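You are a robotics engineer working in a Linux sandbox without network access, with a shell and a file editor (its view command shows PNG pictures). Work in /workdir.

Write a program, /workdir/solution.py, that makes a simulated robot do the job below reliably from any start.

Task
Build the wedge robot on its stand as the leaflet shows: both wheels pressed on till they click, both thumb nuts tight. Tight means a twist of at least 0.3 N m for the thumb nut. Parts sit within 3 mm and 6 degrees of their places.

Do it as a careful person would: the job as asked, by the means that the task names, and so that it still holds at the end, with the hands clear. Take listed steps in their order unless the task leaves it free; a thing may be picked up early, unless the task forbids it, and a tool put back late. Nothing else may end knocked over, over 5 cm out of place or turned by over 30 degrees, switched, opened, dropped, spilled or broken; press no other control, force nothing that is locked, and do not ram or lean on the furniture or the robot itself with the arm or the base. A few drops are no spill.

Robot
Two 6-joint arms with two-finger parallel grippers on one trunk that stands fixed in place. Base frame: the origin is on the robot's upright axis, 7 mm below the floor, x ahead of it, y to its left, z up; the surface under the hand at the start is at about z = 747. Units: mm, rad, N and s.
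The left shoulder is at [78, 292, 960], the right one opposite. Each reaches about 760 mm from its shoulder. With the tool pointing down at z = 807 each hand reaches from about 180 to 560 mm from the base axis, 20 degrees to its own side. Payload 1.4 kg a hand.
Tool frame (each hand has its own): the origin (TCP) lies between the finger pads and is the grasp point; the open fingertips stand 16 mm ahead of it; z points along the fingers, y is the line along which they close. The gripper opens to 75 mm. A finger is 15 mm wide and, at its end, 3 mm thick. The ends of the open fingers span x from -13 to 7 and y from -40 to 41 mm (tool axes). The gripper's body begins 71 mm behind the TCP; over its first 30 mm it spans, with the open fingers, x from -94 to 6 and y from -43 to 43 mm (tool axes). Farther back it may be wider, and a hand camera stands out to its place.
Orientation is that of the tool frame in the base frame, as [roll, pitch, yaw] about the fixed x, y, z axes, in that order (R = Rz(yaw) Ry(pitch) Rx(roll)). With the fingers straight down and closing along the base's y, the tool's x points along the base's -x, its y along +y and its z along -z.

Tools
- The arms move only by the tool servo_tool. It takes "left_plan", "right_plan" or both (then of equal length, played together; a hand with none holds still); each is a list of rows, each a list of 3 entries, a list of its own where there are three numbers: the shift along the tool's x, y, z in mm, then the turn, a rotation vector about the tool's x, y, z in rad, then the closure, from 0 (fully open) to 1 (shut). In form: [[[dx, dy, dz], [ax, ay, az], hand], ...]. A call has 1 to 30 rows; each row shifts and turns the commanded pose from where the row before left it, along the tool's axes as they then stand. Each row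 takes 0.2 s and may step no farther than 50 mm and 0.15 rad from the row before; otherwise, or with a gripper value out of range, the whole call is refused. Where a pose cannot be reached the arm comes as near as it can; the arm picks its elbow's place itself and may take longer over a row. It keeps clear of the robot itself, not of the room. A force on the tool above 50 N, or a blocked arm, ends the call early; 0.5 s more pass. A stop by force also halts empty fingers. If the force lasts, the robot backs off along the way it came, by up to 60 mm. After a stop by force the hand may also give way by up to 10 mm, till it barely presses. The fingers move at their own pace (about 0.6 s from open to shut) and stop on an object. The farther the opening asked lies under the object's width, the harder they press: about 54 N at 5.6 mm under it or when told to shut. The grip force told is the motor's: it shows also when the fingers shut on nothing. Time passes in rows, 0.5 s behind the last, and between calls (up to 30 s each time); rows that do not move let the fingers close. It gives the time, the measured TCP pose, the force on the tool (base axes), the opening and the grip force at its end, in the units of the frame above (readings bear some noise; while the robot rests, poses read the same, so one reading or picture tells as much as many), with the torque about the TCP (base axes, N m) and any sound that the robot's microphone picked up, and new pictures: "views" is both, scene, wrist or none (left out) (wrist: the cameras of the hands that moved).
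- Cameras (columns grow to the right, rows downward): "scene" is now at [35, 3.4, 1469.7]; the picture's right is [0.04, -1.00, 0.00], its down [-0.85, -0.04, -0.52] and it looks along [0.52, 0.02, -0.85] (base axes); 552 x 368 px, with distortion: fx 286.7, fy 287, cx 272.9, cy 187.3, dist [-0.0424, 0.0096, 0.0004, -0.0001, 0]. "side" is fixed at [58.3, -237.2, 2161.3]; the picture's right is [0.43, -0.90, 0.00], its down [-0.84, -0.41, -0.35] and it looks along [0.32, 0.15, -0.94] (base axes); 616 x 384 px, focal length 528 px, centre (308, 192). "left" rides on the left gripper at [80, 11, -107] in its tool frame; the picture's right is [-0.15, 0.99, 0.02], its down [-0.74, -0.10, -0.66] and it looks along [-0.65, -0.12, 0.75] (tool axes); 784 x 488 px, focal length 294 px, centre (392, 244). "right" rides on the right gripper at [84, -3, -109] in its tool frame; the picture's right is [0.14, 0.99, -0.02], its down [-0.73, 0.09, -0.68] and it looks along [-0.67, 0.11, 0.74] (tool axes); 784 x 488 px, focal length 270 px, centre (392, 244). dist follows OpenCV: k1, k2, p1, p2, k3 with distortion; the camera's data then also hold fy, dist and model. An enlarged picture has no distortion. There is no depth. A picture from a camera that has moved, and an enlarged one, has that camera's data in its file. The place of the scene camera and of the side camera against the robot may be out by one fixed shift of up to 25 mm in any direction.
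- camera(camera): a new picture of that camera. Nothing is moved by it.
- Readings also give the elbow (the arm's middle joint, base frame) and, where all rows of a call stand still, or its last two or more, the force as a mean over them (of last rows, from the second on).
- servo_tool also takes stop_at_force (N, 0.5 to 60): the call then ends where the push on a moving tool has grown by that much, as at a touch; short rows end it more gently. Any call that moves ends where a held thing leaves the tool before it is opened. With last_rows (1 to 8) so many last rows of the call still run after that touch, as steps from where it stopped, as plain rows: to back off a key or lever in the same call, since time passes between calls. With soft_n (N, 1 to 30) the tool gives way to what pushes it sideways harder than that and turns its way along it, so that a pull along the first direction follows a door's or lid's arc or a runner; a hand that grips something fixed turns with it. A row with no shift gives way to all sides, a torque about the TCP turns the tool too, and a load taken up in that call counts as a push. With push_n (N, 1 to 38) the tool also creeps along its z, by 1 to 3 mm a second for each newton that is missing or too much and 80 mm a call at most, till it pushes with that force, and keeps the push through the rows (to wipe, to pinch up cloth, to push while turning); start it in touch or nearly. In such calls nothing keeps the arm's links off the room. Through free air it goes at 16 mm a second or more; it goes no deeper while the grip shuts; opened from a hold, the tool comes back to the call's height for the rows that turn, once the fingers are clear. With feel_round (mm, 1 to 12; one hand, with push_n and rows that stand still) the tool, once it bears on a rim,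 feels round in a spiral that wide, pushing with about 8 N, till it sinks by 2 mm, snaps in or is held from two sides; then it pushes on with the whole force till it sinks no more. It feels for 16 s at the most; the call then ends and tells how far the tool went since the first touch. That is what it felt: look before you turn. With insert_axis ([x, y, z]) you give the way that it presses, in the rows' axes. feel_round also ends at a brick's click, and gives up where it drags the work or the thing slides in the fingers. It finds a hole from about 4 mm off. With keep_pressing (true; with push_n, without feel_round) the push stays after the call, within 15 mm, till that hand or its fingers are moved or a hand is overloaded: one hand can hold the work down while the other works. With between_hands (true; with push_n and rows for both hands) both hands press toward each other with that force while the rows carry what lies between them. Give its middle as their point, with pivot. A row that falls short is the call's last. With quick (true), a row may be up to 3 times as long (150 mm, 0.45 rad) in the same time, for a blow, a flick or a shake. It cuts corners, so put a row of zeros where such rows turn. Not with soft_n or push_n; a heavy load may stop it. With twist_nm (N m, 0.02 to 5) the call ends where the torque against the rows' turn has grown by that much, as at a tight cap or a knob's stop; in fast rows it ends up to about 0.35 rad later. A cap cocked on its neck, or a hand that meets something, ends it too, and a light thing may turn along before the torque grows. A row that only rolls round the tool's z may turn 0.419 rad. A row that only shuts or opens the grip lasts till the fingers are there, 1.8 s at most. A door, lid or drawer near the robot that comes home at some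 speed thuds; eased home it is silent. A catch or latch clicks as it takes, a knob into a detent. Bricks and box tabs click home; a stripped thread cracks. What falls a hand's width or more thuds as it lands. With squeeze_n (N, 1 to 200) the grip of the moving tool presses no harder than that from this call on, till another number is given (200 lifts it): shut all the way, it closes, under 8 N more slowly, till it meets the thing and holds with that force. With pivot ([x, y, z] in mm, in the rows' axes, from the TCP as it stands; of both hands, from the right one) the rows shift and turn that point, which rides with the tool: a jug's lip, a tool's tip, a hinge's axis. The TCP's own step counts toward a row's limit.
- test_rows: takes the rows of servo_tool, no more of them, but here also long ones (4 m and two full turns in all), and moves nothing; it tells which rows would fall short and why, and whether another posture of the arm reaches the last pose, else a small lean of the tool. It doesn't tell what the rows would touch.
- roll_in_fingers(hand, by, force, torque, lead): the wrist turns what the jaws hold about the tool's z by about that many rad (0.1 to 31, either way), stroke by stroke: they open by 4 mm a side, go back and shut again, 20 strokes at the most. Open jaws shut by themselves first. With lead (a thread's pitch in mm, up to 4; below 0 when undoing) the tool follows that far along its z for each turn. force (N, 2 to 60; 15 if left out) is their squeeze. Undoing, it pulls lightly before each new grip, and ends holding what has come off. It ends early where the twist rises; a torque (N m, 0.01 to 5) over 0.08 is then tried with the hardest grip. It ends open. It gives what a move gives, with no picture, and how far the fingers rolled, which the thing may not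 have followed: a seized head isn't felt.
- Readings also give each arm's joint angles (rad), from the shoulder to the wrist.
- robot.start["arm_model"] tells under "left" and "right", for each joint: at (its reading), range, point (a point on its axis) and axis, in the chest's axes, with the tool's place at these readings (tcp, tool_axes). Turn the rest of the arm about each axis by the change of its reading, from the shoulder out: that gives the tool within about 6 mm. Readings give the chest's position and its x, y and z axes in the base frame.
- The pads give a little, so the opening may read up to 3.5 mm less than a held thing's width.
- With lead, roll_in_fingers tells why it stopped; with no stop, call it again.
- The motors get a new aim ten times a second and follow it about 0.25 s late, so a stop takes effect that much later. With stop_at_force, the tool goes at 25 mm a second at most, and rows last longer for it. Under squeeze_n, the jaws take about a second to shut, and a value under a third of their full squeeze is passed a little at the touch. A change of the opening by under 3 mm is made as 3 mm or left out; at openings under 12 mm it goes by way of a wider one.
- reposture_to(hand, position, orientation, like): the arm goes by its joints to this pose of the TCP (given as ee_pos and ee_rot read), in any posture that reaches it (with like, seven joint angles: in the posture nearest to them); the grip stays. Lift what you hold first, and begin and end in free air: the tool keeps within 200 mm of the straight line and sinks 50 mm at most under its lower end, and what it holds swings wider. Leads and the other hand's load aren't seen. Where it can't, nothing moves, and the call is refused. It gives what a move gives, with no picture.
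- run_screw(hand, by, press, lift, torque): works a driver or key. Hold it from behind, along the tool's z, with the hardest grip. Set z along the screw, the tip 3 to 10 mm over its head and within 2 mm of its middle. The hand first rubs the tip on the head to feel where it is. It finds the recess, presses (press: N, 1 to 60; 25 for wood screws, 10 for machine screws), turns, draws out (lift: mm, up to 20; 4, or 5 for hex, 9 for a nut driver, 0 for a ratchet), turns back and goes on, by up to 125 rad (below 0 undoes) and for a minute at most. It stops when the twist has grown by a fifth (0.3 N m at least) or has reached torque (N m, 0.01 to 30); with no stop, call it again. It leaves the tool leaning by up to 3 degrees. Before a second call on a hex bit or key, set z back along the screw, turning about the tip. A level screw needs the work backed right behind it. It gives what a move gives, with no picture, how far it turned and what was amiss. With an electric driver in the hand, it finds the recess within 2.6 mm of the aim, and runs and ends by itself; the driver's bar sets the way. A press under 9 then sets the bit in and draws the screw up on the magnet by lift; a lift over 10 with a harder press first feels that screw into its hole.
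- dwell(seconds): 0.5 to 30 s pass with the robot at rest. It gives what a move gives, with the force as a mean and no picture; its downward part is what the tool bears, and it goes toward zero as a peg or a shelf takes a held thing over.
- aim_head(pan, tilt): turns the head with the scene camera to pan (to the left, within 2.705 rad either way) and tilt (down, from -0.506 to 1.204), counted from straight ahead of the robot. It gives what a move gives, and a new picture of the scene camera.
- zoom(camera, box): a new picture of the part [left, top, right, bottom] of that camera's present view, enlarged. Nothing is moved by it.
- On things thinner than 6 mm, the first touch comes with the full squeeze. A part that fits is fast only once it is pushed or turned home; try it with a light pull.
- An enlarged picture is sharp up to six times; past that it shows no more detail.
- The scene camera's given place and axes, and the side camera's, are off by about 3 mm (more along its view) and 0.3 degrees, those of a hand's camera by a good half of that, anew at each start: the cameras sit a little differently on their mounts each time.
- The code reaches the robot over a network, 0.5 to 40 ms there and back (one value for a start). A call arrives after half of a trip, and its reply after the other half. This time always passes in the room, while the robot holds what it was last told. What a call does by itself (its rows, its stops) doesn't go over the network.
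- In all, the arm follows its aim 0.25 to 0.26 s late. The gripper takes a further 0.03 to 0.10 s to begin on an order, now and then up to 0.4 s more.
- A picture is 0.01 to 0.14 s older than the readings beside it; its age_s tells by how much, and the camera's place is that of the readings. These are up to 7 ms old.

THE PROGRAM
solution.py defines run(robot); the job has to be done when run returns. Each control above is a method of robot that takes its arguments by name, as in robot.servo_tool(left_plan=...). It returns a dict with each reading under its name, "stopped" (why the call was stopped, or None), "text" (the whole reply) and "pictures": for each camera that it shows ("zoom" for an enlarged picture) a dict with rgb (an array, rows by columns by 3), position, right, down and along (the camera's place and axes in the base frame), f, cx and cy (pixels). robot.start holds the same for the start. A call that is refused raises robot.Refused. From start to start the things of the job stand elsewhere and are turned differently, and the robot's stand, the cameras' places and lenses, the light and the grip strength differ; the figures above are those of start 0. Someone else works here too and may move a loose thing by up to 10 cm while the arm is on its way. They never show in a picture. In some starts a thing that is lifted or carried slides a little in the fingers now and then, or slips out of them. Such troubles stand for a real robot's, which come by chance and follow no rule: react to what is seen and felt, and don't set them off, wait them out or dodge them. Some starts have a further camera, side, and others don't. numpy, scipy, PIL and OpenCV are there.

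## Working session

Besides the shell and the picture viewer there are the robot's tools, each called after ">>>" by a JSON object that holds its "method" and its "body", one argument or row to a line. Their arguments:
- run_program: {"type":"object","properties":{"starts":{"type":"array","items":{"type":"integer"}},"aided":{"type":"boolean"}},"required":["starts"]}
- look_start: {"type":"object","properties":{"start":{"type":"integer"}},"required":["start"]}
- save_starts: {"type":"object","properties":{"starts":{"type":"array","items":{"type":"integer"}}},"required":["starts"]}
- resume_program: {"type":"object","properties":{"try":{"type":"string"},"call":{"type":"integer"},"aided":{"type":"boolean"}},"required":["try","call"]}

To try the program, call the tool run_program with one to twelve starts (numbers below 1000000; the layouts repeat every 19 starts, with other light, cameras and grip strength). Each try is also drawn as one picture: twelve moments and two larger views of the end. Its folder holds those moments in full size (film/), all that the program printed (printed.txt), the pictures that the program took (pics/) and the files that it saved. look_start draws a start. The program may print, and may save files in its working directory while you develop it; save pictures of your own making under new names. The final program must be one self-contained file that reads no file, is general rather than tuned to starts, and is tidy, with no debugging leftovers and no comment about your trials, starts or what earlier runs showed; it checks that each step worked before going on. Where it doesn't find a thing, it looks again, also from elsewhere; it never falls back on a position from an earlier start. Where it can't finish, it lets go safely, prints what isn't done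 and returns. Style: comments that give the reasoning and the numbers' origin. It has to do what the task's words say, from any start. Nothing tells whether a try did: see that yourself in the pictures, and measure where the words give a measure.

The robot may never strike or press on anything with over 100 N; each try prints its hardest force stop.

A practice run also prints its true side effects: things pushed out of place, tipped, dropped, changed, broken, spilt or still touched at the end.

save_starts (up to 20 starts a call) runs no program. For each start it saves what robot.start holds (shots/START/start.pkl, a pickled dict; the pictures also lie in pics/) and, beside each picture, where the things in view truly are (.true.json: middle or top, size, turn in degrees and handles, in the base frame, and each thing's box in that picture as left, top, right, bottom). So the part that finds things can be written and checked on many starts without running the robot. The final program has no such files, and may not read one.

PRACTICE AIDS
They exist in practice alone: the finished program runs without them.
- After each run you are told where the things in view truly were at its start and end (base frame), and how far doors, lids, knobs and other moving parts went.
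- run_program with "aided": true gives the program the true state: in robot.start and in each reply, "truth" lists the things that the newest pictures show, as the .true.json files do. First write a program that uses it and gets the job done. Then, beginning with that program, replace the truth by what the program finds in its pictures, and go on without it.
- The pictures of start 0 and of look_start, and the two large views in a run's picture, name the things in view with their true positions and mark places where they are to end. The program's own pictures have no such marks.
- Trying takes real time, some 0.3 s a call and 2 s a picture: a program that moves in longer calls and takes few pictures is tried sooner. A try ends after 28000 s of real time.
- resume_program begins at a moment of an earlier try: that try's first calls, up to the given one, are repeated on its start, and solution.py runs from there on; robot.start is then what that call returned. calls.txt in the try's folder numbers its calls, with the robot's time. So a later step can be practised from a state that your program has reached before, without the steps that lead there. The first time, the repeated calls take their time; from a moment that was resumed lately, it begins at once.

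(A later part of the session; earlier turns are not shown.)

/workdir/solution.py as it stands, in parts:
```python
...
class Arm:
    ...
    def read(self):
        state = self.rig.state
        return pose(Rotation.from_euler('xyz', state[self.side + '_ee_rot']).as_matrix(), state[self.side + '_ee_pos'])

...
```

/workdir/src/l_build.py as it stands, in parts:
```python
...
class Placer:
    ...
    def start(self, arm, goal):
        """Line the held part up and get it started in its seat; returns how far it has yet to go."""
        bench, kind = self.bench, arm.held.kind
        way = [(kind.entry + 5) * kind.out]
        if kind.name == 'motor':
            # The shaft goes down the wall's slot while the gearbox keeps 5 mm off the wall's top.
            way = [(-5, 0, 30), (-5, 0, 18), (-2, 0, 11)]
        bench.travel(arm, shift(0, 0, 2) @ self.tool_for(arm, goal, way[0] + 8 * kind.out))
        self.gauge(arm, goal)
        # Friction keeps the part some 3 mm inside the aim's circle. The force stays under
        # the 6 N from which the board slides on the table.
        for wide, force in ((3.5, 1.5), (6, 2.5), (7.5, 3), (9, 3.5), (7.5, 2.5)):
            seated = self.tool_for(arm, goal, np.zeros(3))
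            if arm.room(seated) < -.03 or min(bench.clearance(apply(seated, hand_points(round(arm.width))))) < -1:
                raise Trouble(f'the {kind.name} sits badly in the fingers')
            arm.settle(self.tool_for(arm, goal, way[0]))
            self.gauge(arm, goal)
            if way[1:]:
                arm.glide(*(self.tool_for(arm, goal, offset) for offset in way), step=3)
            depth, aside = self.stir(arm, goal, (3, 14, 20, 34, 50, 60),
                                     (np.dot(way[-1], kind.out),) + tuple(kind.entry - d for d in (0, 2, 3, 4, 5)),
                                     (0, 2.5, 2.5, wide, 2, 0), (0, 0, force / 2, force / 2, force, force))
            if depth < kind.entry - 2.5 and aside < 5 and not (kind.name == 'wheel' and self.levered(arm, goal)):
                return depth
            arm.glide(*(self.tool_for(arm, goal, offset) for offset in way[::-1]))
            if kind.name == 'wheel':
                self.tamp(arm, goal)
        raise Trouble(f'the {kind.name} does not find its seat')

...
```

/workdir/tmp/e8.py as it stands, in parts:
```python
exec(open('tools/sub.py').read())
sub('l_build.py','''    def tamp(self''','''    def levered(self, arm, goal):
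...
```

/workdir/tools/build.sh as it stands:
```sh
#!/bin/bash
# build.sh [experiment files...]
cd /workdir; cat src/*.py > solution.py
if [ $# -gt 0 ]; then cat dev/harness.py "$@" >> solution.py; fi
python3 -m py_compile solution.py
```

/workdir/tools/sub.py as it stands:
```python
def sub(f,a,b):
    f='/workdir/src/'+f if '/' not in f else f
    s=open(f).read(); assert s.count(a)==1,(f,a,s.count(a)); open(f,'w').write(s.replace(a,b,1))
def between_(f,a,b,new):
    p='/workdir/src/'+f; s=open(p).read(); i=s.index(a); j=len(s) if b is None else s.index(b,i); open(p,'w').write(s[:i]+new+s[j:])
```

```bash
cd /workdir && cat src/m_fast.py src/n_job.py
```

```text
# --------------------------------------------------- making the parts fast

# The task asks for 0.3 N m. A reading is good to 0.1, and the thread bears over 1.
TWIST = .58
LOBE = 60 * DEG


def arc(start, end):
    """Angles for rows that turn no faster than the soft wrist follows."""
    return np.r_[np.linspace(start, end, int(abs(end - start) / .13) + 2)[1:], end]


class Fastener:
    """Works on parts that are already on the chassis."""

    def __init__(self, bench, router, placer):
        self.bench, self.router, self.placer = bench, router, placer
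        self.board = bench.board
        self.origin = self.on_board()

    def finish(self, part, seen, clicks, in_doubt):
        """Do what a part that was seen at this pose in its seat still needs; returns the arm that did it, if any."""
        kind = part.kind
        if kind.name == 'nut':
            return self.tighten(part)
        if kind.name == 'wheel':
            return self.snap(part, clicks)
        if kind.name in ('ramp', 'plate'):
            return None if kind.home(seen) else self.wiggle(part)
        return None if kind.home(seen) and kind.misfit(seen)[0] < 1.2 and not in_doubt else self.press(part)

    def approach(self, part, grips, spare=12):
        """Bring a hand down to a seated part in the best of these grips, open by so much more than it needs."""
        bench = self.bench
        holds = self.router.holds(part, bench.place @ part.seat, [spare], grips)
        if not holds:
            raise Trouble(f'there is no room for a hand at the mounted {part.kind.name}')
        arm, grip = min(holds, key=lambda key: holds[key][0] + key[1].cost + bench.parked(key[0]))
        bench.park(arm)
        arm.closure = 1 - holds[arm, grip][2] / OPENING

        def tool(height):
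            return bench.place @ part.seat @ shift(0, 0, height) @ grip.T

        bench.travel(arm, tool(32))
        self.placer.inspect(arm, part, part.seat)
        arm.settle(tool(28))
        arm.glide(tool(0), step=4)
        arm.nudge(tool(0))
        if arm.tool[2, 3] > tool(5)[2, 3]:
            raise Trouble(f'the fingers came down on the {part.kind.name}')
        return arm

    def press(self, part):
        """The pockets grip their parts with a few newtons: push one that stands proud home with the fingertips."""
        spot = (-13 * (part.kind.name == 'motor'), 0, part.shape.corners[:, 2].max() + 6)
        arm = self.approach(part, grips_from_above(spot, 0, [0, 180]), 0)
        down = arm.aim_for(shift(0, 0, -7) @ arm.true_from(arm.aim))
        arm.send(straight(arm.aim, down, 2) + [arm.pressing(down, -force * EZ, 16 * EZ) for force in range(0, 21, 2)])
        arm.withdraw(0)
        arm.fingers(OPENING)
        return arm

    def grasp(self, part):
        arm = self.approach(part, part.kind.grips)
        arm.fingers(0)
        seat = self.bench.place @ part.seat
        part.T = min((part.T @ t for t in part.kind.turns), key=lambda T: angle_of(inv(seat) @ T))
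        arm.held, arm.hold = part, inv(arm.tool) @ part.T
        return arm

    def wiggle(self, part):
        """Work a part that has stuck on its studs down by its handle."""
        arm = self.grasp(part)
        self.placer.push_in(arm, part.seat, (inv(self.bench.place @ part.seat) @ part.T)[2, 3])
        return arm

    def snap(self, wheel, clicks):
        """A wheel clicks at up to 30 N, but the board slides at 6: so squeeze it against its motor's far end."""
        bench, scale = self.bench, self.bench.scale
        arm = self.approach(wheel, grips_from_above((-25 * scale, 0, 0), 69 * scale, [90, 270]))
        arm.fingers(0)
        # Sliding the wheel on may have raised the motor in its pocket.
        arm.send([arm.pressing(arm.aim, -force * EZ, 10 * EZ) for force in (0, 2, 4, 6, 8, 8, 8)])
        span = arm.width / scale
        arm.withdraw(OPENING)
        # Over motor and wheel the fingers read 68.7 mm before the click and 67.2 after it.
        if bench.rig.clicks == clicks and not 66 < span < 67.7:
            raise Trouble('the wheel did not click')
        return arm

    def stroke_range(self, nut):
        """The arm and grip that turn a nut by most lobes at a time, and the lowest and highest yaw for them."""
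        bench, options = self.bench, []
        for arm, grip in product(bench.rig.arms, nut.kind.grips):
            tools = [bench.place @ nut.seat @ turn(0, 0, yaw * DEG) @ grip.T for yaw in range(0, 360, 10)]
            free = [arm.room(T) > .04 and (bench.crowding(T, grip.width + 12, nut) or np.inf) < 3 for T in tools]
            for low in range(36):
                count = (2 * free + [False])[low:].index(False)
                if count > 7 and not free[low - 1]:
                    lobes = min((count - 2) // 6, 3)
                    spare = (count - 1) * 10 * DEG - lobes * LOBE
                    options.append((lobes + spare / 3 - .15 * grip.cost, arm, grip,
                                    (low * 10 - 5) * DEG + spare / 2, (low + count - 1) * 10 * DEG))
        if not options:
            raise Trouble('no hand has room to turn the nut')
        return max(options, key=lambda option: option[0])[1:]

    def tighten(self, nut):
        """The wrist's own roll would swing the fingers round, so each stroke turns the hand about the stud."""
        bench, seat = self.bench, nut.seat
        arm, grip, low, high = self.stroke_range(nut)
        seen = inv(bench.place @ seat) @ nut.T

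        def tool(yaw, lift=0):
            return bench.place @ seat @ shift(0, 0, seen[2, 3] + lift) @ turn(0, 0, yaw) @ grip.T

        def flats():
            return high - (high - heading(seen[:3, 0])) % LOBE

        bench.park(arm)
        arm.closure = 1 - (grip.width + 12) / OPENING
        bench.travel(arm, tool(flats(), 25))
        first = seen = self.placer.inspect(arm, nut, seat)
        arm.settle(tool(flats(), 20))
        idle, turns = [.05], 0.
        # The thread's pitch is 1 mm, and the nut's height is seen to 2 mm.
        while turns < first[2, 3] - seen[2, 3] + 5:
            yaw = flats()
            arm.glide(tool(yaw))
            arm.nudge(tool(yaw))
            arm.fingers(0)
            if abs(arm.width + 1 - grip.width) > 4.5:
                raise Trouble('the fingers missed the nut')
            # Till the thread has caught, the nut is pressed lightly on it.
            if self.stroke(arm, tool, yaw, low, idle, 2. * (turns < 1.2 and first[2, 3] > 2)):
                arm.withdraw(grip.width + 12)
                return arm
            turns += (yaw - low) / (2 * np.pi)
            arm.ease()
            arm.fingers(grip.width + 12)
            arm.follow([tool(a) for a in arc(low, high - (high - low) % LOBE)])
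            seen = self.placer.inspect(arm, nut, seat)
        raise Trouble('the nut turns without going down')

    @staticmethod
    def stroke(arm, tool, yaw, end, idle, press):
        """Turn from yaw to end unless the nut comes tight; tells whether it did.

        Once it is down, the twist grows by 0.016 N m a degree, so the steps shrink. idle
        collects the readings of the free turning, which are the joints' friction.
        """
        twist, down = 0., False
        while yaw > end:
            angles = arc(yaw, max(end, yaw - (np.interp(twist, (.1, .45), (12, 3)) if down else 45) * DEG))
            aims = [arm.pressing(arm.aim_for(tool(a)), -press * EZ, 10 * EZ) for a in angles]
            yaw = angles[-1]
            stopped = arm.send(aims, **({} if down else dict(twist_nm=.3)))['stopped']
            if stopped:
                yaw += as_six(arm.tool @ inv(tool(yaw)))[5]
            before, twist = twist, arm.torque[2] - max(0, np.median(idle))
            if (before + twist) / 2 > TWIST:
                return True
            down = down or stopped or twist > .12
            if not down:
                idle.append(arm.torque[2])
        return False

    def on_board(self):
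        """The chassis's pose on the board, as the head sees both."""
        bench, rig = self.bench, self.bench.rig
        bench.park()
        flat = belief((10, 10, .1), (.001, .001, .03))
        level = pose(rz(heading(bench.place[:3, 0])), np.r_[bench.place[:2, 3], bench.board_z + 20 * bench.scale])
        chassis = seek(rig.look(apply(level, (0, -15, 15)), 105), bench.assembly,
                       [level @ turn(0, 0, yaw * DEG) for yaw in (-2, 0, 2)], flat, 12, bench.loose(), level=True)
        board = seek(rig.look(self.board[:3, 3], 270), board_shape(bench.scale), [self.board], flat, 12,
                     bench.things() + [(bench.shelf, np.eye(4))], level=True, grain=2)
        if chassis.support < SURE - .1:
            raise Trouble('the head does not see the chassis on its stand')
        # A board that is too like the table to be found is taken to have stayed.
        if board.support > .4:
            self.board = board.T
        return inv(self.board) @ chassis.T

    def centre(self, plate):
        """The stand holds the chassis only loosely from the sides; slide it back to its place by the plate's handle."""
        for _ in range(3):
            # Forward and yaw; the wheels lie 90 mm from the middle.
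            wanted, lever = as_six(inv(self.on_board()) @ self.origin)[[1, 5]], np.array([1, 90])
            if np.abs(wanted) @ lever < 1.8:
                return
            arm = self.grasp(plate)
            place, start, lead = self.bench.place, inv(self.bench.place) @ arm.tool, wanted
            for _ in range(12):
                arm.glide(place @ pose(rz(lead[1]), lead[0] * EY) @ start, step=2)
                missing = (wanted - as_six(inv(place) @ arm.tool @ inv(start))[[1, 5]]) * lever
                if np.abs(missing).max() < .5:
                    break
                lead = lead + (2 * missing).clip(-1.5, 1.5) / lever
            self.bench.move_chassis(arm.tool @ inv(start))
            self.placer.fetcher.let_go(arm)


# ---------------------------------------------------------------- the job

# A picture that shows nothing of what was expected can also make a fit break down.
FAULTS = Trouble, ValueError, TypeError, LookupError, ArithmeticError, RuntimeError, cv2.error


class Builder:
    def __init__(self, bench):
        self.bench = bench
        self.fetcher = Fetcher(bench)
        self.placer = Placer(bench, self.fetcher)
        self.fastener = Fastener(bench, self.fetcher.router, self.placer)
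        self.troubled = False

    def open_seats(self):
        return [(kind, seat) for kind in self.bench.kinds for seat in kind.seats
                if not any(part.seat is seat and part.done for part in self.bench.parts)]

    def place(self, kind, seat):
        """A part of this kind in this seat, perhaps from an earlier attempt, and its pose against the seat.

        A part that has started in its seat is never pulled out again, as that would lift the chassis.
        """
        bench, placer = self.bench, self.placer
        self.fetcher.finder.search([kind])
        for part in bench.parts:
            if part.kind is kind and norm(part.middle - apply(bench.place @ seat, kind.shape.middle)) < 18:
                if kind.started(seen := placer.inspect(bench.visit(part), part, seat)):
                    return part, seen
                bench.mark(part, None)
        self.fetcher.clear_way(kind, bench.place @ seat)
        arm, goal = self.fetcher.fetch(kind, seat)
        part = arm.held
        placer.push_in(arm, goal, placer.start(arm, goal))
        if not kind.started(seen := placer.inspect(arm, part, seat)):
            raise Trouble(f'the {kind.name} does not sit in its place')
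        return part, seen

    def mount(self, kind, seat):
        if kind.name == 'wheel' and self.troubled:
            # Trouble with a wheel may have tipped its motor up, which hardly shows from above.
            motor = self.bench.kinds[0]
            self.mount(motor, motor.seats[int(seat[0, 3] > 0)])
        clicks = self.bench.rig.clicks
        part, seen = self.place(kind, seat)
        self.bench.mark(part, seat)
        arm = self.fastener.finish(part, seen, clicks, self.troubled)
        if arm and not kind.home(self.placer.inspect(arm, part, seat)):
            raise Trouble(f'the {kind.name} stays short of its place')
        self.bench.mark(part, seat, done=True)

    def free_hand(self, arm):
        """After trouble: put back what the hand holds, look for what it has lost, and bring it clear."""
        bench, part = self.bench, arm.held
        if part:
            arm.fingers(0)
        if part and part.seat is not None:
            self.fetcher.let_go(arm)
        elif part and arm.width > 5:
            out = (arm.tool @ arm.hold)[:3, :3] @ part.kind.out if part.kind.name == 'wheel' else EZ
            arm.ease()
            arm.glide(shift(*(20 * out)) @ arm.tool)
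            self.fetcher.set_down(arm, arm.source)
        elif part:
            part.T, arm.held = arm.tool @ arm.hold, None
            part.T[2, 3] = bench.place[2, 3]
            bench.travel(arm, bench.raised(arm, shift(0, 0, 20) @ arm.tool))
            arm.fingers(OPENING)
            self.fetcher.finder.lose(arm, part)
        elif not bench.parked(arm):
            arm.withdraw(arm.width + 10)

    def free_hands(self):
        for arm in self.bench.rig.arms:
            for _ in range(3):
                try:
                    self.free_hand(arm)
                    break
                except FAULTS as fault:
                    print(fault)

    def insist(self, step, *arguments):
        """Try a step afresh after each trouble; tells whether it worked in the end."""
        for attempt in range(9):
            self.troubled = attempt > 0
            try:
                step(*arguments)
                return True
            except FAULTS as fault:
                print(fault)
                self.free_hands()
            if self.fetcher.finder.in_vain > 3:
                break
        return False

    def build(self):
        """The leaflet's steps, each only once those before it are done."""
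        self.insist(self.fetcher.finder.search, self.bench.kinds)
        if all(self.insist(self.mount, *job) for job in self.open_seats()):
            self.insist(self.fastener.centre, *(part for part in self.bench.parts if part.kind.name == 'plate'))
        self.insist(self.bench.park)


def survey(rig, pan):
    for arm in rig.arms:
        arm.swing_to(park_pose(arm))
    rig.aim_head(pan, 1.05)
    calibration = Calibration(rig, find_chassis(rig))
    calibration.run()
    return Bench(rig, calibration.scale, calibration.place)


def run(robot):
    rig = Rig(robot)
    for pan in (0, .2, -.2):
        try:
            builder = Builder(survey(rig, pan))
            break
        except FAULTS as fault:
            print(fault)
    else:
        print('Not done: nothing is built.')
        return
    builder.build()
    left = [kind.name for kind, _ in builder.open_seats()]
    print(f"Not done: {', '.join(left)}." if left else 'The wedge robot is built.')
```

```bash
cd /workdir && python3 - <<'E'
exec(open('tools/sub.py').read())
sub('src/l_build.py', """        # the 6 N from which the board slides on the table.
        for wide, force in ((3.5, 1.5), (6, 2.5), (7.5, 3), (9, 3.5), (7.5, 2.5)):
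""", """        # the 6 N from which the board slides on the table. In the widest circles a wheel would lever its motor up.
        circles = (3.5, 1.5), (6, 2.5), (7.5, 3), (9, 3.5), (7.5, 2.5)
        for wide, force in circles[:3] if kind.name == 'wheel' else circles:
""")
E
awk 'length>120' src/*.py; tools/build.sh && cp solution.py tmp/clean_045.py && grep -n "open(\|import \|truth" solution.py; tail -5 solution.py; python3 -m pyflakes solution.py 2>/dev/null | head
```

```text
10:from functools import lru_cache
11:from itertools import product
13:import cv2
14:import numpy as np
15:from scipy.optimize import least_squares
16:from scipy.spatial import ConvexHull
17:from scipy.spatial.transform import Rotation
        print('Not done: nothing is built.')
        return
    builder.build()
    left = [kind.name for kind, _ in builder.open_seats()]
    print(f"Not done: {', '.join(left)}." if left else 'The wedge robot is built.')
```

>>> {"method": "run_program", "body": {
  "starts": [113,114,115,116,117,118,119,130,221,222,335,447]
}}

```text
start 113: the program ran to its end; ended at 1402 s after 705 calls; force stops 0; side effects: none; picture: runs/045_start113/film.png
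truly, at the start (base frame, mm): gear motor middle [396.0, 128.0, 768.0], turned 167.0 degrees; gear motor middle [354.0, -144.0, 768.0], turned -35.0 degrees; battery pack middle [393.0, 199.0, 768.0], turned 6.0 degrees; radio receiver middle [286.0, -84.0, 767.0], turned 107.0 degrees; front ramp middle [551.0, 280.0, 773.0], turned -164.0 degrees; top plate middle [438.0, -359.0, 768.0], turned 101.0 degrees; robot wheel middle [316.0, 161.0, 780.0], turned 115.0 degrees; robot wheel middle [287.0, -193.0, 780.0], turned -114.0 degrees; thumb nut middle [297.0, -122.0, 765.0], turned 85.0 degrees; thumb nut middle [298.0, 14.0, 765.0], turned -65.0 degrees; robot chassis middle [397.0, -13.0, 797.0], turned -94.0 degrees; wedge work board middle [388.0, -12.0, 766.0], turned -94.0 degrees
truly, at the end (base frame, mm): gear motor middle [430.0, 35.0, 791.0], turned -4.0 degrees; gear motor middle [424.0, -63.0, 791.0], turned 177.0 degrees; battery pack middle [382.0, 10.0, 791.0], turned -93.0 degrees; radio receiver middle [378.0, -48.0, 789.0], turned 87.0 degrees; front ramp middle [313.0, -6.0, 788.0], turned -94.0 degrees; top plate middle [395.0, -13.0, 813.0], turned -94.0 degrees; robot wheel middle [432.0, 61.0, 791.0], turned -4.0 degrees; robot wheel middle [424.0, -89.0, 791.0], turned -1.0 degrees; thumb nut middle [337.0, -8.0, 814.0], turned -130.0 degrees; thumb nut middle [454.0, -15.0, 814.0], turned -38.0 degrees
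The wedge robot is built.

start 114: the program ran to its end; ended at 1597 s after 809 calls; force stops 0; side effects: none; picture: runs/045_start114/film.png
truly, at the start (base frame, mm): gear motor middle [453.0, 94.0, 766.0], turned 116.0 degrees; gear motor middle [474.0, -191.0, 766.0], turned 36.0 degrees; battery pack middle [311.0, 316.0, 766.0], turned 39.0 degrees; radio receiver middle [305.0, 28.0, 765.0], turned 59.0 degrees; front ramp middle [540.0, 228.0, 771.0], turned -67.0 degrees; top plate middle [602.0, -316.0, 766.0], turned 46.0 degrees; robot wheel middle [346.0, 153.0, 778.0], turned 86.0 degrees; robot wheel middle [413.0, -258.0, 778.0], turned -52.0 degrees; thumb nut middle [468.0, -351.0, 763.0], turned -172.0 degrees; thumb nut middle [477.0, -273.0, 763.0], turned -169.0 degrees; robot chassis middle [478.0, -36.0, 796.0], turned -81.0 degrees; wedge work board middle [468.0, -37.0, 764.0], turned -81.0 degrees
truly, at the end (base frame, mm): gear motor middle [519.0, -80.0, 789.0], turned -113.0 degrees; gear motor middle [503.0, 20.0, 789.0], turned 67.0 degrees; battery pack middle [460.0, -16.0, 789.0], turned 99.0 degrees; radio receiver middle [469.0, -75.0, 788.0], turned 99.0 degrees; front ramp middle [394.0, -48.0, 786.0], turned -81.0 degrees; top plate middle [479.0, -34.0, 812.0], turned 99.0 degrees; robot wheel middle [498.0, 47.0, 789.0], turned -171.0 degrees; robot wheel middle [523.0, -106.0, 789.0], turned 9.0 degrees; thumb nut middle [538.0, -25.0, 813.0], turned 3.0 degrees; thumb nut middle [419.0, -45.0, 813.0], turned -76.0 degrees
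The wedge robot is built.

start 115: the program ran to its end; ended at 1547 s after 777 calls; force stops 0; side effects: none; picture: runs/045_start115/film.png
truly, at the start (base frame, mm): gear motor middle [414.0, 37.0, 755.0], turned -166.0 degrees; gear motor middle [355.0, -273.0, 755.0], turned -8.0 degrees; battery pack middle [431.0, 104.0, 755.0], turned 137.0 degrees; radio receiver middle [181.0, -423.0, 754.0], turned -110.0 degrees; front ramp middle [528.0, 55.0, 760.0], turned 83.0 degrees; top plate middle [421.0, -405.0, 755.0], turned 20.0 degrees; robot wheel middle [341.0, 56.0, 767.0], turned 92.0 degrees; robot wheel middle [258.0, -281.0, 767.0], turned 49.0 degrees; thumb nut middle [267.0, -387.0, 752.0], turned 150.0 degrees; thumb nut middle [384.0, 243.0, 752.0], turned 62.0 degrees; robot chassis middle [401.0, -124.0, 784.0], turned -105.0 degrees; wedge work board middle [392.0, -121.0, 753.0], turned -105.0 degrees; wedge robot leaflet middle [687.0, -307.0, 869.0], turned -115.0 degrees
truly, at the end (base frame, mm): gear motor middle [443.0, -82.0, 778.0], turned -15.0 degrees; gear motor middle [419.0, -177.0, 778.0], turned 173.0 degrees; battery pack middle [390.0, -98.0, 778.0], turned 76.0 degrees; radio receiver middle [376.0, -154.0, 776.0], turned -104.0 degrees; front ramp middle [319.0, -100.0, 775.0], turned -104.0 degrees; top plate middle [401.0, -121.0, 800.0], turned 76.0 degrees; robot wheel middle [449.0, -56.0, 778.0], turned -14.0 degrees; robot wheel middle [412.0, -202.0, 778.0], turned -14.0 degrees; thumb nut middle [343.0, -107.0, 801.0], turned -30.0 degrees; thumb nut middle [457.0, -136.0, 801.0], turned 121.0 degrees
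The wedge robot is built.

start 116: the program ran to its end; ended at 1406 s after 713 calls; force stops 0; side effects: none; picture: runs/045_start116/film.png
truly, at the start (base frame, mm): gear motor middle [392.0, 50.0, 757.0], turned 102.0 degrees; gear motor middle [437.0, -214.0, 757.0], turned -100.0 degrees; battery pack middle [358.0, 183.0, 757.0], turned -55.0 degrees; radio receiver middle [388.0, -435.0, 756.0], turned -170.0 degrees; front ramp middle [458.0, 253.0, 762.0], turned -5.0 degrees; top plate middle [524.0, -336.0, 757.0], turned 99.0 degrees; robot wheel middle [287.0, 112.0, 770.0], turned 121.0 degrees; robot wheel middle [341.0, -304.0, 770.0], turned 8.0 degrees; thumb nut middle [363.0, -246.0, 754.0], turned 140.0 degrees; thumb nut middle [244.0, 101.0, 754.0], turned 126.0 degrees; robot chassis middle [419.0, -70.0, 788.0], turned -82.0 degrees; wedge work board middle [409.0, -71.0, 755.0], turned -82.0 degrees
truly, at the end (base frame, mm): gear motor middle [444.0, -12.0, 781.0], turned 10.0 degrees; gear motor middle [459.0, -115.0, 781.0], turned -163.0 degrees; battery pack middle [399.0, -50.0, 781.0], turned -82.0 degrees; radio receiver middle [408.0, -110.0, 780.0], turned -82.0 degrees; front ramp middle [330.0, -81.0, 778.0], turned -82.0 degrees; top plate middle [418.0, -68.0, 805.0], turned -82.0 degrees; robot wheel middle [463.0, -143.0, 781.0], turned -172.0 degrees; robot wheel middle [439.0, 16.0, 781.0], turned 8.0 degrees; thumb nut middle [356.0, -78.0, 805.0], turned -114.0 degrees; thumb nut middle [480.0, -60.0, 805.0], turned -125.0 degrees
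The wedge robot is built.

start 117: the program ran to its end; ended at 1378 s after 678 calls; force stops 0; side effects: none; picture: runs/045_start117/film.png
truly, at the start (base frame, mm): gear motor middle [333.0, -10.0, 751.0], turned 90.0 degrees; gear motor middle [311.0, -312.0, 751.0], turned 100.0 degrees; battery pack middle [376.0, 203.0, 750.0], turned -74.0 degrees; radio receiver middle [333.0, 107.0, 749.0], turned 85.0 degrees; front ramp middle [440.0, -1.0, 756.0], turned 119.0 degrees; top plate middle [368.0, -452.0, 750.0], turned -86.0 degrees; robot wheel middle [266.0, 37.0, 763.0], turned -110.0 degrees; robot wheel middle [244.0, -350.0, 763.0], turned -85.0 degrees; thumb nut middle [220.0, -237.0, 747.0], turned 161.0 degrees; thumb nut middle [268.0, -287.0, 747.0], turned 2.0 degrees; robot chassis middle [354.0, -162.0, 780.0], turned -94.0 degrees; wedge work board middle [344.0, -161.0, 749.0], turned -94.0 degrees; wedge robot leaflet middle [679.0, -99.0, 864.0], turned -104.0 degrees
truly, at the end (base frame, mm): gear motor middle [390.0, -113.0, 774.0], turned -2.0 degrees; gear motor middle [383.0, -214.0, 774.0], turned -166.0 degrees; battery pack middle [340.0, -139.0, 773.0], turned -94.0 degrees; radio receiver middle [336.0, -198.0, 772.0], turned 86.0 degrees; front ramp middle [269.0, -155.0, 771.0], turned -94.0 degrees; top plate middle [355.0, -160.0, 796.0], turned 86.0 degrees; robot wheel middle [392.0, -86.0, 774.0], turned 176.0 degrees; robot wheel middle [381.0, -240.0, 774.0], turned -4.0 degrees; thumb nut middle [414.0, -166.0, 797.0], turned 109.0 degrees; thumb nut middle [293.0, -157.0, 797.0], turned -87.0 degrees; robot chassis middle [354.0, -161.0, 780.0], turned -94.0 degrees
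The wedge robot is built.

start 118: the program ran to its end; ended at 1512 s after 772 calls; force stops 0; side effects: none; picture: runs/045_start118/film.png
truly, at the start (base frame, mm): gear motor middle [409.0, 137.0, 754.0], turned -118.0 degrees; gear motor middle [419.0, -168.0, 754.0], turned 122.0 degrees; battery pack middle [338.0, 117.0, 754.0], turned -67.0 degrees; radio receiver middle [305.0, -245.0, 753.0], turned -25.0 degrees; front ramp middle [538.0, 144.0, 759.0], turned -110.0 degrees; top plate middle [527.0, -359.0, 754.0], turned -171.0 degrees; robot wheel middle [341.0, 191.0, 767.0], turned -7.0 degrees; robot wheel middle [330.0, -202.0, 767.0], turned 178.0 degrees; thumb nut middle [264.0, -381.0, 751.0], turned 166.0 degrees; thumb nut middle [435.0, 271.0, 751.0], turned -40.0 degrees; robot chassis middle [439.0, -9.0, 784.0], turned -92.0 degrees; wedge work board middle [429.0, -8.0, 752.0], turned -92.0 degrees
truly, at the end (base frame, mm): gear motor middle [474.0, 43.0, 778.0], turned 8.0 degrees; gear motor middle [471.0, -60.0, 778.0], turned -177.0 degrees; battery pack middle [424.0, 14.0, 778.0], turned -91.0 degrees; radio receiver middle [423.0, -46.0, 776.0], turned -91.0 degrees; front ramp middle [352.0, -6.0, 775.0], turned -91.0 degrees; top plate middle [440.0, -8.0, 801.0], turned -92.0 degrees; robot wheel middle [475.0, 70.0, 778.0], turned -2.0 degrees; robot wheel middle [471.0, -88.0, 778.0], turned 178.0 degrees; thumb nut middle [501.0, -9.0, 802.0], turned 148.0 degrees; thumb nut middle [377.0, -6.0, 802.0], turned -1.0 degrees
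The wedge robot is built.

start 119: the program ran to its end; ended at 1423 s after 700 calls; force stops 0; side effects: none; picture: runs/045_start119/film.png
truly, at the start (base frame, mm): gear motor middle [380.0, 129.0, 763.0], turned -14.0 degrees; gear motor middle [309.0, -121.0, 763.0], turned 108.0 degrees; battery pack middle [261.0, 269.0, 763.0], turned 111.0 degrees; radio receiver middle [231.0, 113.0, 762.0], turned -89.0 degrees; front ramp middle [498.0, 330.0, 768.0], turned 153.0 degrees; top plate middle [430.0, -307.0, 763.0], turned 57.0 degrees; robot wheel middle [279.0, 211.0, 776.0], turned -14.0 degrees; robot wheel middle [232.0, -173.0, 776.0], turned 173.0 degrees; thumb nut middle [273.0, -133.0, 760.0], turned 81.0 degrees; thumb nut middle [312.0, -387.0, 751.0], turned 95.0 degrees; robot chassis middle [356.0, 7.0, 793.0], turned -97.0 degrees; wedge work board middle [347.0, 8.0, 761.0], turned -97.0 degrees; wedge robot leaflet middle [660.0, 62.0, 877.0], turned -89.0 degrees
truly, at the end (base frame, mm): gear motor middle [396.0, 53.0, 787.0], turned -4.0 degrees; gear motor middle [383.0, -47.0, 787.0], turned 179.0 degrees; battery pack middle [344.0, 30.0, 786.0], turned 83.0 degrees; radio receiver middle [337.0, -29.0, 785.0], turned -97.0 degrees; front ramp middle [271.0, 18.0, 784.0], turned -97.0 degrees; top plate middle [357.0, 8.0, 809.0], turned 83.0 degrees; robot wheel middle [399.0, 80.0, 787.0], turned -7.0 degrees; robot wheel middle [380.0, -74.0, 787.0], turned 173.0 degrees; thumb nut middle [296.0, 14.0, 810.0], turned 111.0 degrees; thumb nut middle [417.0, -1.0, 810.0], turned 67.0 degrees
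The wedge robot is built.

start 130: the program ran to its end; ended at 1507 s after 761 calls; force stops 0; side effects: none; picture: runs/045_start130/film.png
truly, at the start (base frame, mm): gear motor middle [338.0, 80.0, 763.0], turned -117.0 degrees; gear motor middle [369.0, -224.0, 763.0], turned 7.0 degrees; battery pack middle [233.0, -10.0, 762.0], turned 136.0 degrees; radio receiver middle [379.0, 266.0, 761.0], turned -102.0 degrees; front ramp middle [430.0, 138.0, 768.0], turned -151.0 degrees; top plate middle [471.0, -329.0, 762.0], turned -99.0 degrees; robot wheel middle [274.0, 119.0, 775.0], turned -86.0 degrees; robot wheel middle [292.0, -272.0, 775.0], turned -177.0 degrees; thumb nut middle [226.0, -85.0, 760.0], turned -100.0 degrees; thumb nut middle [254.0, -408.0, 760.0], turned 55.0 degrees; robot chassis middle [382.0, -73.0, 792.0], turned -87.0 degrees; wedge work board middle [372.0, -74.0, 761.0], turned -87.0 degrees
truly, at the end (base frame, mm): gear motor middle [411.0, -20.0, 786.0], turned 9.0 degrees; gear motor middle [418.0, -120.0, 786.0], turned -167.0 degrees; battery pack middle [365.0, -52.0, 786.0], turned -86.0 degrees; radio receiver middle [369.0, -112.0, 785.0], turned 94.0 degrees; front ramp middle [297.0, -78.0, 783.0], turned -86.0 degrees; top plate middle [382.0, -72.0, 809.0], turned -86.0 degrees; robot wheel middle [409.0, 7.0, 786.0], turned -177.0 degrees; robot wheel middle [420.0, -147.0, 786.0], turned 5.0 degrees; thumb nut middle [321.0, -77.0, 810.0], turned -156.0 degrees; thumb nut middle [442.0, -68.0, 810.0], turned -134.0 degrees
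The wedge robot is built.

start 221: the program ran to its end; ended at 1788 s after 868 calls; force stops 0; side effects: none; picture: runs/045_start221/film.png
truly, at the start (base frame, mm): gear motor middle [369.0, 196.0, 760.0], turned -102.0 degrees; gear motor middle [383.0, -119.0, 760.0], turned -57.0 degrees; battery pack middle [287.0, 256.0, 760.0], turned 146.0 degrees; radio receiver middle [238.0, 63.0, 759.0], turned -58.0 degrees; front ramp middle [449.0, 258.0, 765.0], turned 87.0 degrees; top plate middle [529.0, -279.0, 760.0], turned 130.0 degrees; robot wheel middle [275.0, 202.0, 772.0], turned -113.0 degrees; robot wheel middle [327.0, -175.0, 772.0], turned 118.0 degrees; thumb nut middle [432.0, -96.0, 757.0], turned 1.0 degrees; thumb nut middle [282.0, -214.0, 757.0], turned 150.0 degrees; robot chassis middle [395.0, 30.0, 788.0], turned -83.0 degrees; wedge work board middle [386.0, 29.0, 758.0], turned -83.0 degrees; wedge robot leaflet middle [690.0, 96.0, 874.0], turned -70.0 degrees
truly, at the end (base frame, mm): gear motor middle [420.0, 86.0, 782.0], turned 7.0 degrees; gear motor middle [431.0, -11.0, 782.0], turned -170.0 degrees; battery pack middle [377.0, 53.0, 782.0], turned 96.0 degrees; radio receiver middle [384.0, -4.0, 781.0], turned 97.0 degrees; front ramp middle [313.0, 25.0, 780.0], turned -83.0 degrees; top plate middle [395.0, 35.0, 804.0], turned -83.0 degrees; robot wheel middle [418.0, 112.0, 782.0], turned -174.0 degrees; robot wheel middle [434.0, -36.0, 782.0], turned 6.0 degrees; thumb nut middle [453.0, 41.0, 805.0], turned -105.0 degrees; thumb nut middle [337.0, 27.0, 805.0], turned 118.0 degrees
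the right arm was stopped: stopped in row 21 (right hand): the held thing left the tool; the commanded pose is now the measured one
The wedge robot is built.

start 222: the program ran to its end; ended at 1783 s after 821 calls; force stops 0; side effects: none; picture: runs/045_start222/film.png
truly, at the start (base frame, mm): gear motor middle [370.0, 251.0, 752.0], turned 34.0 degrees; gear motor middle [448.0, -76.0, 752.0], turned -83.0 degrees; battery pack middle [321.0, 47.0, 752.0], turned -98.0 degrees; radio receiver middle [293.0, 360.0, 751.0], turned -132.0 degrees; front ramp middle [496.0, 346.0, 757.0], turned -108.0 degrees; top plate middle [597.0, -184.0, 752.0], turned 61.0 degrees; robot wheel middle [297.0, 254.0, 764.0], turned 97.0 degrees; robot wheel middle [369.0, -93.0, 764.0], turned -86.0 degrees; thumb nut middle [460.0, -266.0, 749.0], turned -128.0 degrees; thumb nut middle [354.0, -35.0, 749.0], turned 97.0 degrees; robot chassis middle [432.0, 95.0, 781.0], turned -79.0 degrees; wedge work board middle [423.0, 93.0, 750.0], turned -79.0 degrees; wedge robot leaflet middle [735.0, 148.0, 866.0], turned -82.0 degrees
truly, at the end (base frame, mm): gear motor middle [454.0, 150.0, 775.0], turned 13.0 degrees; gear motor middle [473.0, 51.0, 775.0], turned -167.0 degrees; battery pack middle [412.0, 112.0, 775.0], turned -79.0 degrees; radio receiver middle [424.0, 54.0, 774.0], turned 101.0 degrees; front ramp middle [348.0, 78.0, 772.0], turned -79.0 degrees; top plate middle [432.0, 94.0, 798.0], turned 101.0 degrees; robot wheel middle [449.0, 176.0, 775.0], turned 11.0 degrees; robot wheel middle [478.0, 25.0, 775.0], turned 11.0 degrees; thumb nut middle [491.0, 106.0, 798.0], turned 29.0 degrees; thumb nut middle [372.0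, 83.0, 798.0], turned -63.0 degrees
the wheel does not find its seat
the wheel does not find its seat
The wedge robot is built.

start 335: the program ran to its end; ended at 1662 s after 815 calls; force stops 0; side effects: none; picture: runs/045_start335/film.png
truly, at the start (base frame, mm): gear motor middle [369.0, 196.0, 760.0], turned -102.0 degrees; gear motor middle [383.0, -119.0, 760.0], turned -57.0 degrees; battery pack middle [287.0, 256.0, 760.0], turned 146.0 degrees; radio receiver middle [238.0, 63.0, 759.0], turned -58.0 degrees; front ramp middle [449.0, 258.0, 765.0], turned 87.0 degrees; top plate middle [529.0, -279.0, 760.0], turned 130.0 degrees; robot wheel middle [275.0, 202.0, 772.0], turned -113.0 degrees; robot wheel middle [327.0, -175.0, 772.0], turned 118.0 degrees; thumb nut middle [432.0, -96.0, 757.0], turned 1.0 degrees; thumb nut middle [282.0, -214.0, 757.0], turned 150.0 degrees; robot chassis middle [395.0, 30.0, 788.0], turned -83.0 degrees; wedge work board middle [386.0, 29.0, 758.0], turned -83.0 degrees
truly, at the end (base frame, mm): gear motor middle [420.0, 85.0, 782.0], turned 5.0 degrees; gear motor middle [432.0, -12.0, 782.0], turned -167.0 degrees; battery pack middle [378.0, 51.0, 783.0], turned 96.0 degrees; radio receiver middle [385.0, -6.0, 781.0], turned 97.0 degrees; front ramp middle [313.0, 22.0, 780.0], turned -83.0 degrees; top plate middle [395.0, 33.0, 804.0], turned -83.0 degrees; robot wheel middle [417.0, 110.0, 782.0], turned -173.0 degrees; robot wheel middle [435.0, -38.0, 782.0], turned 7.0 degrees; thumb nut middle [453.0, 39.0, 805.0], turned 124.0 degrees; thumb nut middle [337.0, 25.0, 805.0], turned 123.0 degrees
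The wedge robot is built.

start 447: the program ran to its end; ended at 481 s after 228 calls; force stops 0; side effects: none; picture: runs/045_start447/film.png
truly, at the start (base frame, mm): gear motor middle [417.0, 190.0, 769.0], turned -13.0 degrees; gear motor middle [400.0, -130.0, 769.0], turned -63.0 degrees; battery pack middle [309.0, 161.0, 768.0], turned -47.0 degrees; radio receiver middle [233.0, 51.0, 764.0], turned 175.0 degrees; front ramp middle [512.0, 286.0, 774.0], turned 68.0 degrees; top plate middle [445.0, -301.0, 768.0], turned 66.0 degrees; robot wheel middle [327.0, 212.0, 781.0], turned -81.0 degrees; robot wheel middle [297.0, -160.0, 781.0], turned 120.0 degrees; thumb nut middle [245.0, -357.0, 757.0], turned -160.0 degrees; thumb nut middle [289.0, -32.0, 765.0], turned -118.0 degrees; robot chassis middle [413.0, 28.0, 798.0], turned -94.0 degrees; wedge work board middle [403.0, 29.0, 767.0], turned -94.0 degrees
truly, at the end (base frame, mm): gear motor middle [450.0, 77.0, 795.0], turned 92.0 degrees; gear motor middle [400.0, -130.0, 769.0], turned -63.0 degrees; battery pack middle [309.0, 161.0, 768.0], turned -47.0 degrees; radio receiver middle [233.0, 51.0, 763.0], turned 176.0 degrees; front ramp middle [512.0, 286.0, 774.0], turned 68.0 degrees; top plate middle [445.0, -301.0, 768.0], turned 66.0 degrees; robot wheel middle [327.0, 212.0, 781.0], turned -81.0 degrees; robot wheel middle [297.0, -160.0, 781.0], turned 120.0 degrees; thumb nut middle [245.0, -357.0, 757.0], turned -160.0 degrees; thumb nut middle [289.0, -32.0, 765.0], turned -118.0 degrees
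the motor stays short of its place
the motor stays short of its place
the motor stays short of its place
the motor stays short of its place
the motor stays short of its place
the motor stays short of its place
the motor stays short of its place
the motor stays short of its place
the motor stays short of its place
Not done: motor, motor, wheel, wheel, receiver, battery, ramp, plate, nut, nut.
```

```bash
cd /workdir && ls runs/045_start447 && cut -c1-170 runs/045_start447/calls.txt | sed -n 28,110p; cat tools/pics.py
```

```text
calls.txt
film
film.png
pics
printed.txt
solution.py
28 67.9 s zoom
29 73.7 s servo_tool
30 73.7 s zoom
31 81.4 s servo_tool
32 81.4 s zoom
33 86.6 s servo_tool
34 86.6 s zoom
35 93.1 s servo_tool
36 93.1 s zoom
37 100.6 s servo_tool
38 109.1 s zoom
39 109.3 s zoom
40 109.6 s zoom
41 109.7 s zoom
42 109.7 s zoom
43 109.8 s zoom
44 109.8 s zoom
45 109.9 s zoom
46 110.0 s zoom
47 111.0 s zoom
48 113.8 s zoom
49 114.6 s zoom
50 116.1 s zoom
51 117.0 s zoom
52 117.2 s zoom
53 117.7 s zoom
54 118.1 s zoom
55 118.4 s zoom
56 118.9 s zoom
57 120.4 s zoom
58 125.4 s servo_tool
59 125.4 s zoom
60 127.7 s servo_tool
61 128.6 s servo_tool
62 129.7 s servo_tool
63 131.2 s servo_tool
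64 137.6 s servo_tool
65 137.6 s zoom
66 142.4 s servo_tool
67 142.4 s zoom
68 145.2 s servo_tool
69 151.8 s servo_tool
70 158.3 s servo_tool
71 158.3 s zoom
72 165.1 s servo_tool
73 165.1 s zoom
74 166.9 s servo_tool
75 168.0 s servo_tool
76 169.3 s servo_tool
77 169.3 s zoom
78 170.8 s servo_tool
79 170.8 s zoom
80 172.8 s servo_tool
81 172.8 s zoom
82 177.4 s servo_tool
83 179.7 s servo_tool
84 180.6 s servo_tool
85 184.1 s servo_tool
86 186.3 s servo_tool
87 187.2 s servo_tool
88 189.1 s servo_tool
89 190.6 s servo_tool
90 190.6 s zoom
91 192.0 s servo_tool
92 192.9 s servo_tool
93 194.7 s servo_tool
94 201.0 s servo_tool
95 201.0 s zoom
96 207.2 s servo_tool
97 207.2 s zoom
98 211.6 s servo_tool
99 213.9 s servo_tool
100 214.8 s servo_tool
101 218.3 s servo_tool
102 220.4 s servo_tool
103 221.4 s servo_tool
104 223.3 s servo_tool
105 224.6 s servo_tool
106 224.6 s zoom
107 226.0 s servo_tool
108 226.9 s servo_tool
109 228.7 s servo_tool
110 235.0 s servo_tool
# pics.py run from to [cols] [crop x0,y0,x1,y1 as shares] : sheet of a clean run's pictures
import sys,glob,os,cv2,numpy as np
r,a,b=sys.argv[1],int(sys.argv[2]),int(sys.argv[3]); cols=int(sys.argv[4]) if len(sys.argv)>4 else 6
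c=list(map(float,sys.argv[5].split(','))) if len(sys.argv)>5 else [0,0,1,1]
ims=[]
for f in sorted(glob.glob(f'/workdir/runs/{r}/pics/*.png'),key=lambda f:int(os.path.basename(f).split('_')[0])):
    n=int(os.path.basename(f).split('_')[0])
    if a<=n<=b:
        im=cv2.imread(f); h,w=im.shape[:2]; im=im[int(c[1]*h):int(c[3]*h),int(c[0]*w):int(c[2]*w)]
        W=1500//cols; im=cv2.resize(im,(W,int(W*.62*(c[3]-c[1])/(c[2]-c[0]))),interpolation=cv2.INTER_AREA); cv2.putText(im,str(n),(2,12),0,.45,(0,255,255),1); ims.append(im)
while len(ims)%cols: ims.append(ims[0]*0)
cv2.imwrite('/workdir/tmp/a.png',np.vstack([np.hstack(ims[i:i+cols]) for i in range(0,len(ims),cols)]))
```

View /workdir/runs/045_start447/film.png

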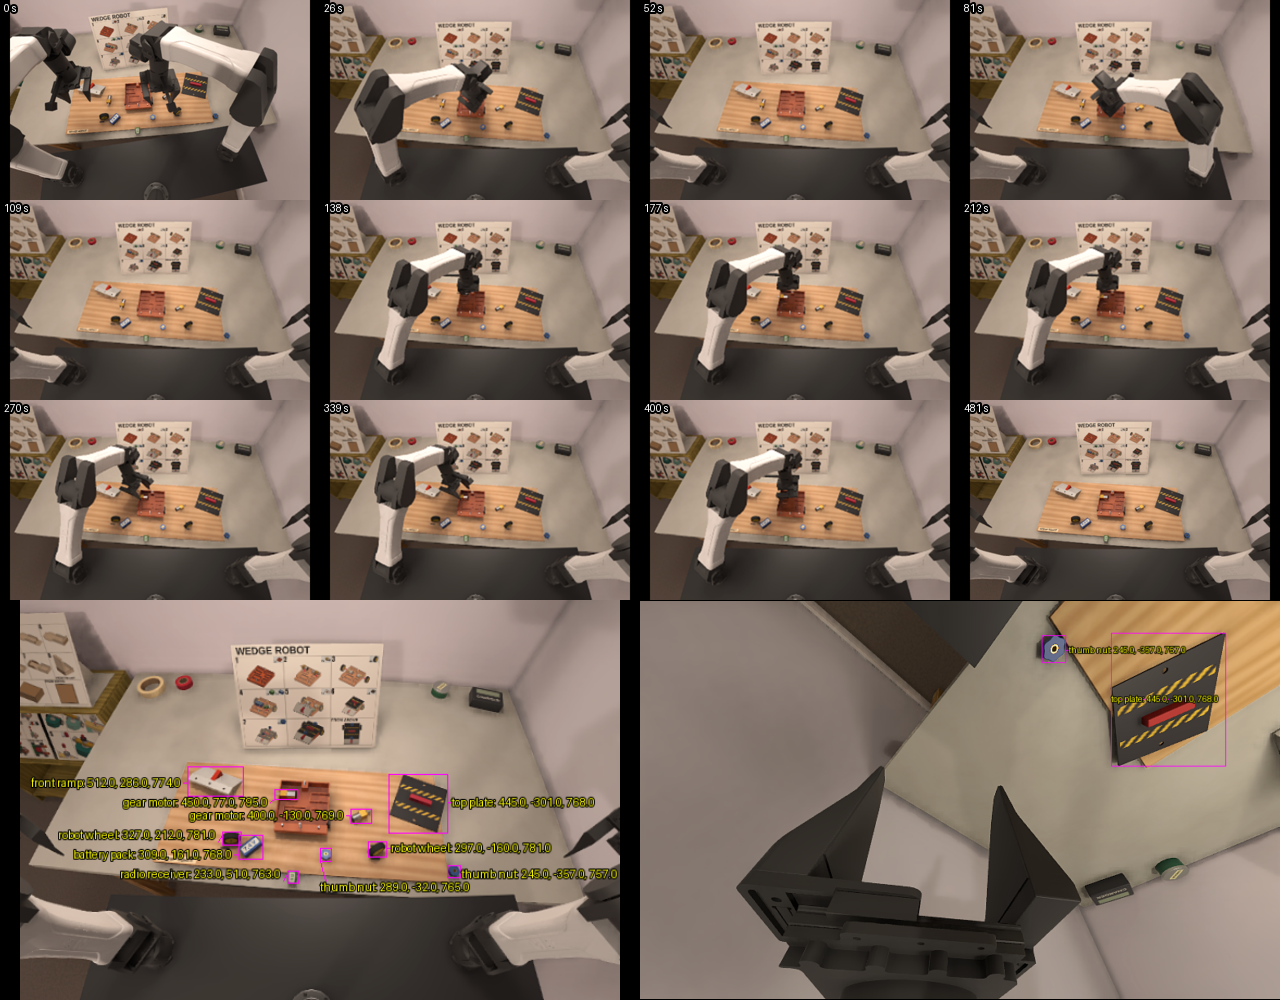

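```bash
cd /workdir && ls runs/045_start447/pics | grep png | tr '\n' ' ' ; python3 tools/pics.py 045_start447 58 125 4
```

```text
000_left.png 000_right.png 000_scene.png 000_side.png 004_scene.png 005_zoom.png 006_zoom.png 009_zoom.png 010_zoom.png 012_zoom.png 015_zoom.png 017_zoom.png 020_zoom.png 022_zoom.png 025_zoom.png 029_zoom.png 030_zoom.png 033_zoom.png 036_zoom.png 039_zoom.png 042_zoom.png 045_zoom.png 048_zoom.png 051_zoom.png 053_zoom.png 054_zoom.png 055_zoom.png 056_zoom.png 057_zoom.png 058_zoom.png 059_zoom.png 060_zoom.png 061_zoom.png 062_zoom.png 063_zoom.png 064_zoom.png 066_zoom.png 067_zoom.png 068_zoom.png 069_zoom.png 070_zoom.png 071_zoom.png 072_zoom.png 075_zoom.png 082_zoom.png 084_zoom.png 090_zoom.png 092_zoom.png 097_zoom.png 099_zoom.png 101_zoom.png 112_zoom.png 118_zoom.png 120_zoom.png 131_zoom.png 136_zoom.png 139_zoom.png 150_zoom.png 156_zoom.png 158_zoom.png 169_zoom.png 175_zoom.png 177_zoom.png 187_zoom.png 193_zoom.png 195_zoom.png 205_zoom.png 210_zoom.png 213_zoom.png 222_zoom.png 228_zoom.png 230_zoom.png 240_zoom.png 245_zoom.png 248_zoom.png 260_zoom.png 
```

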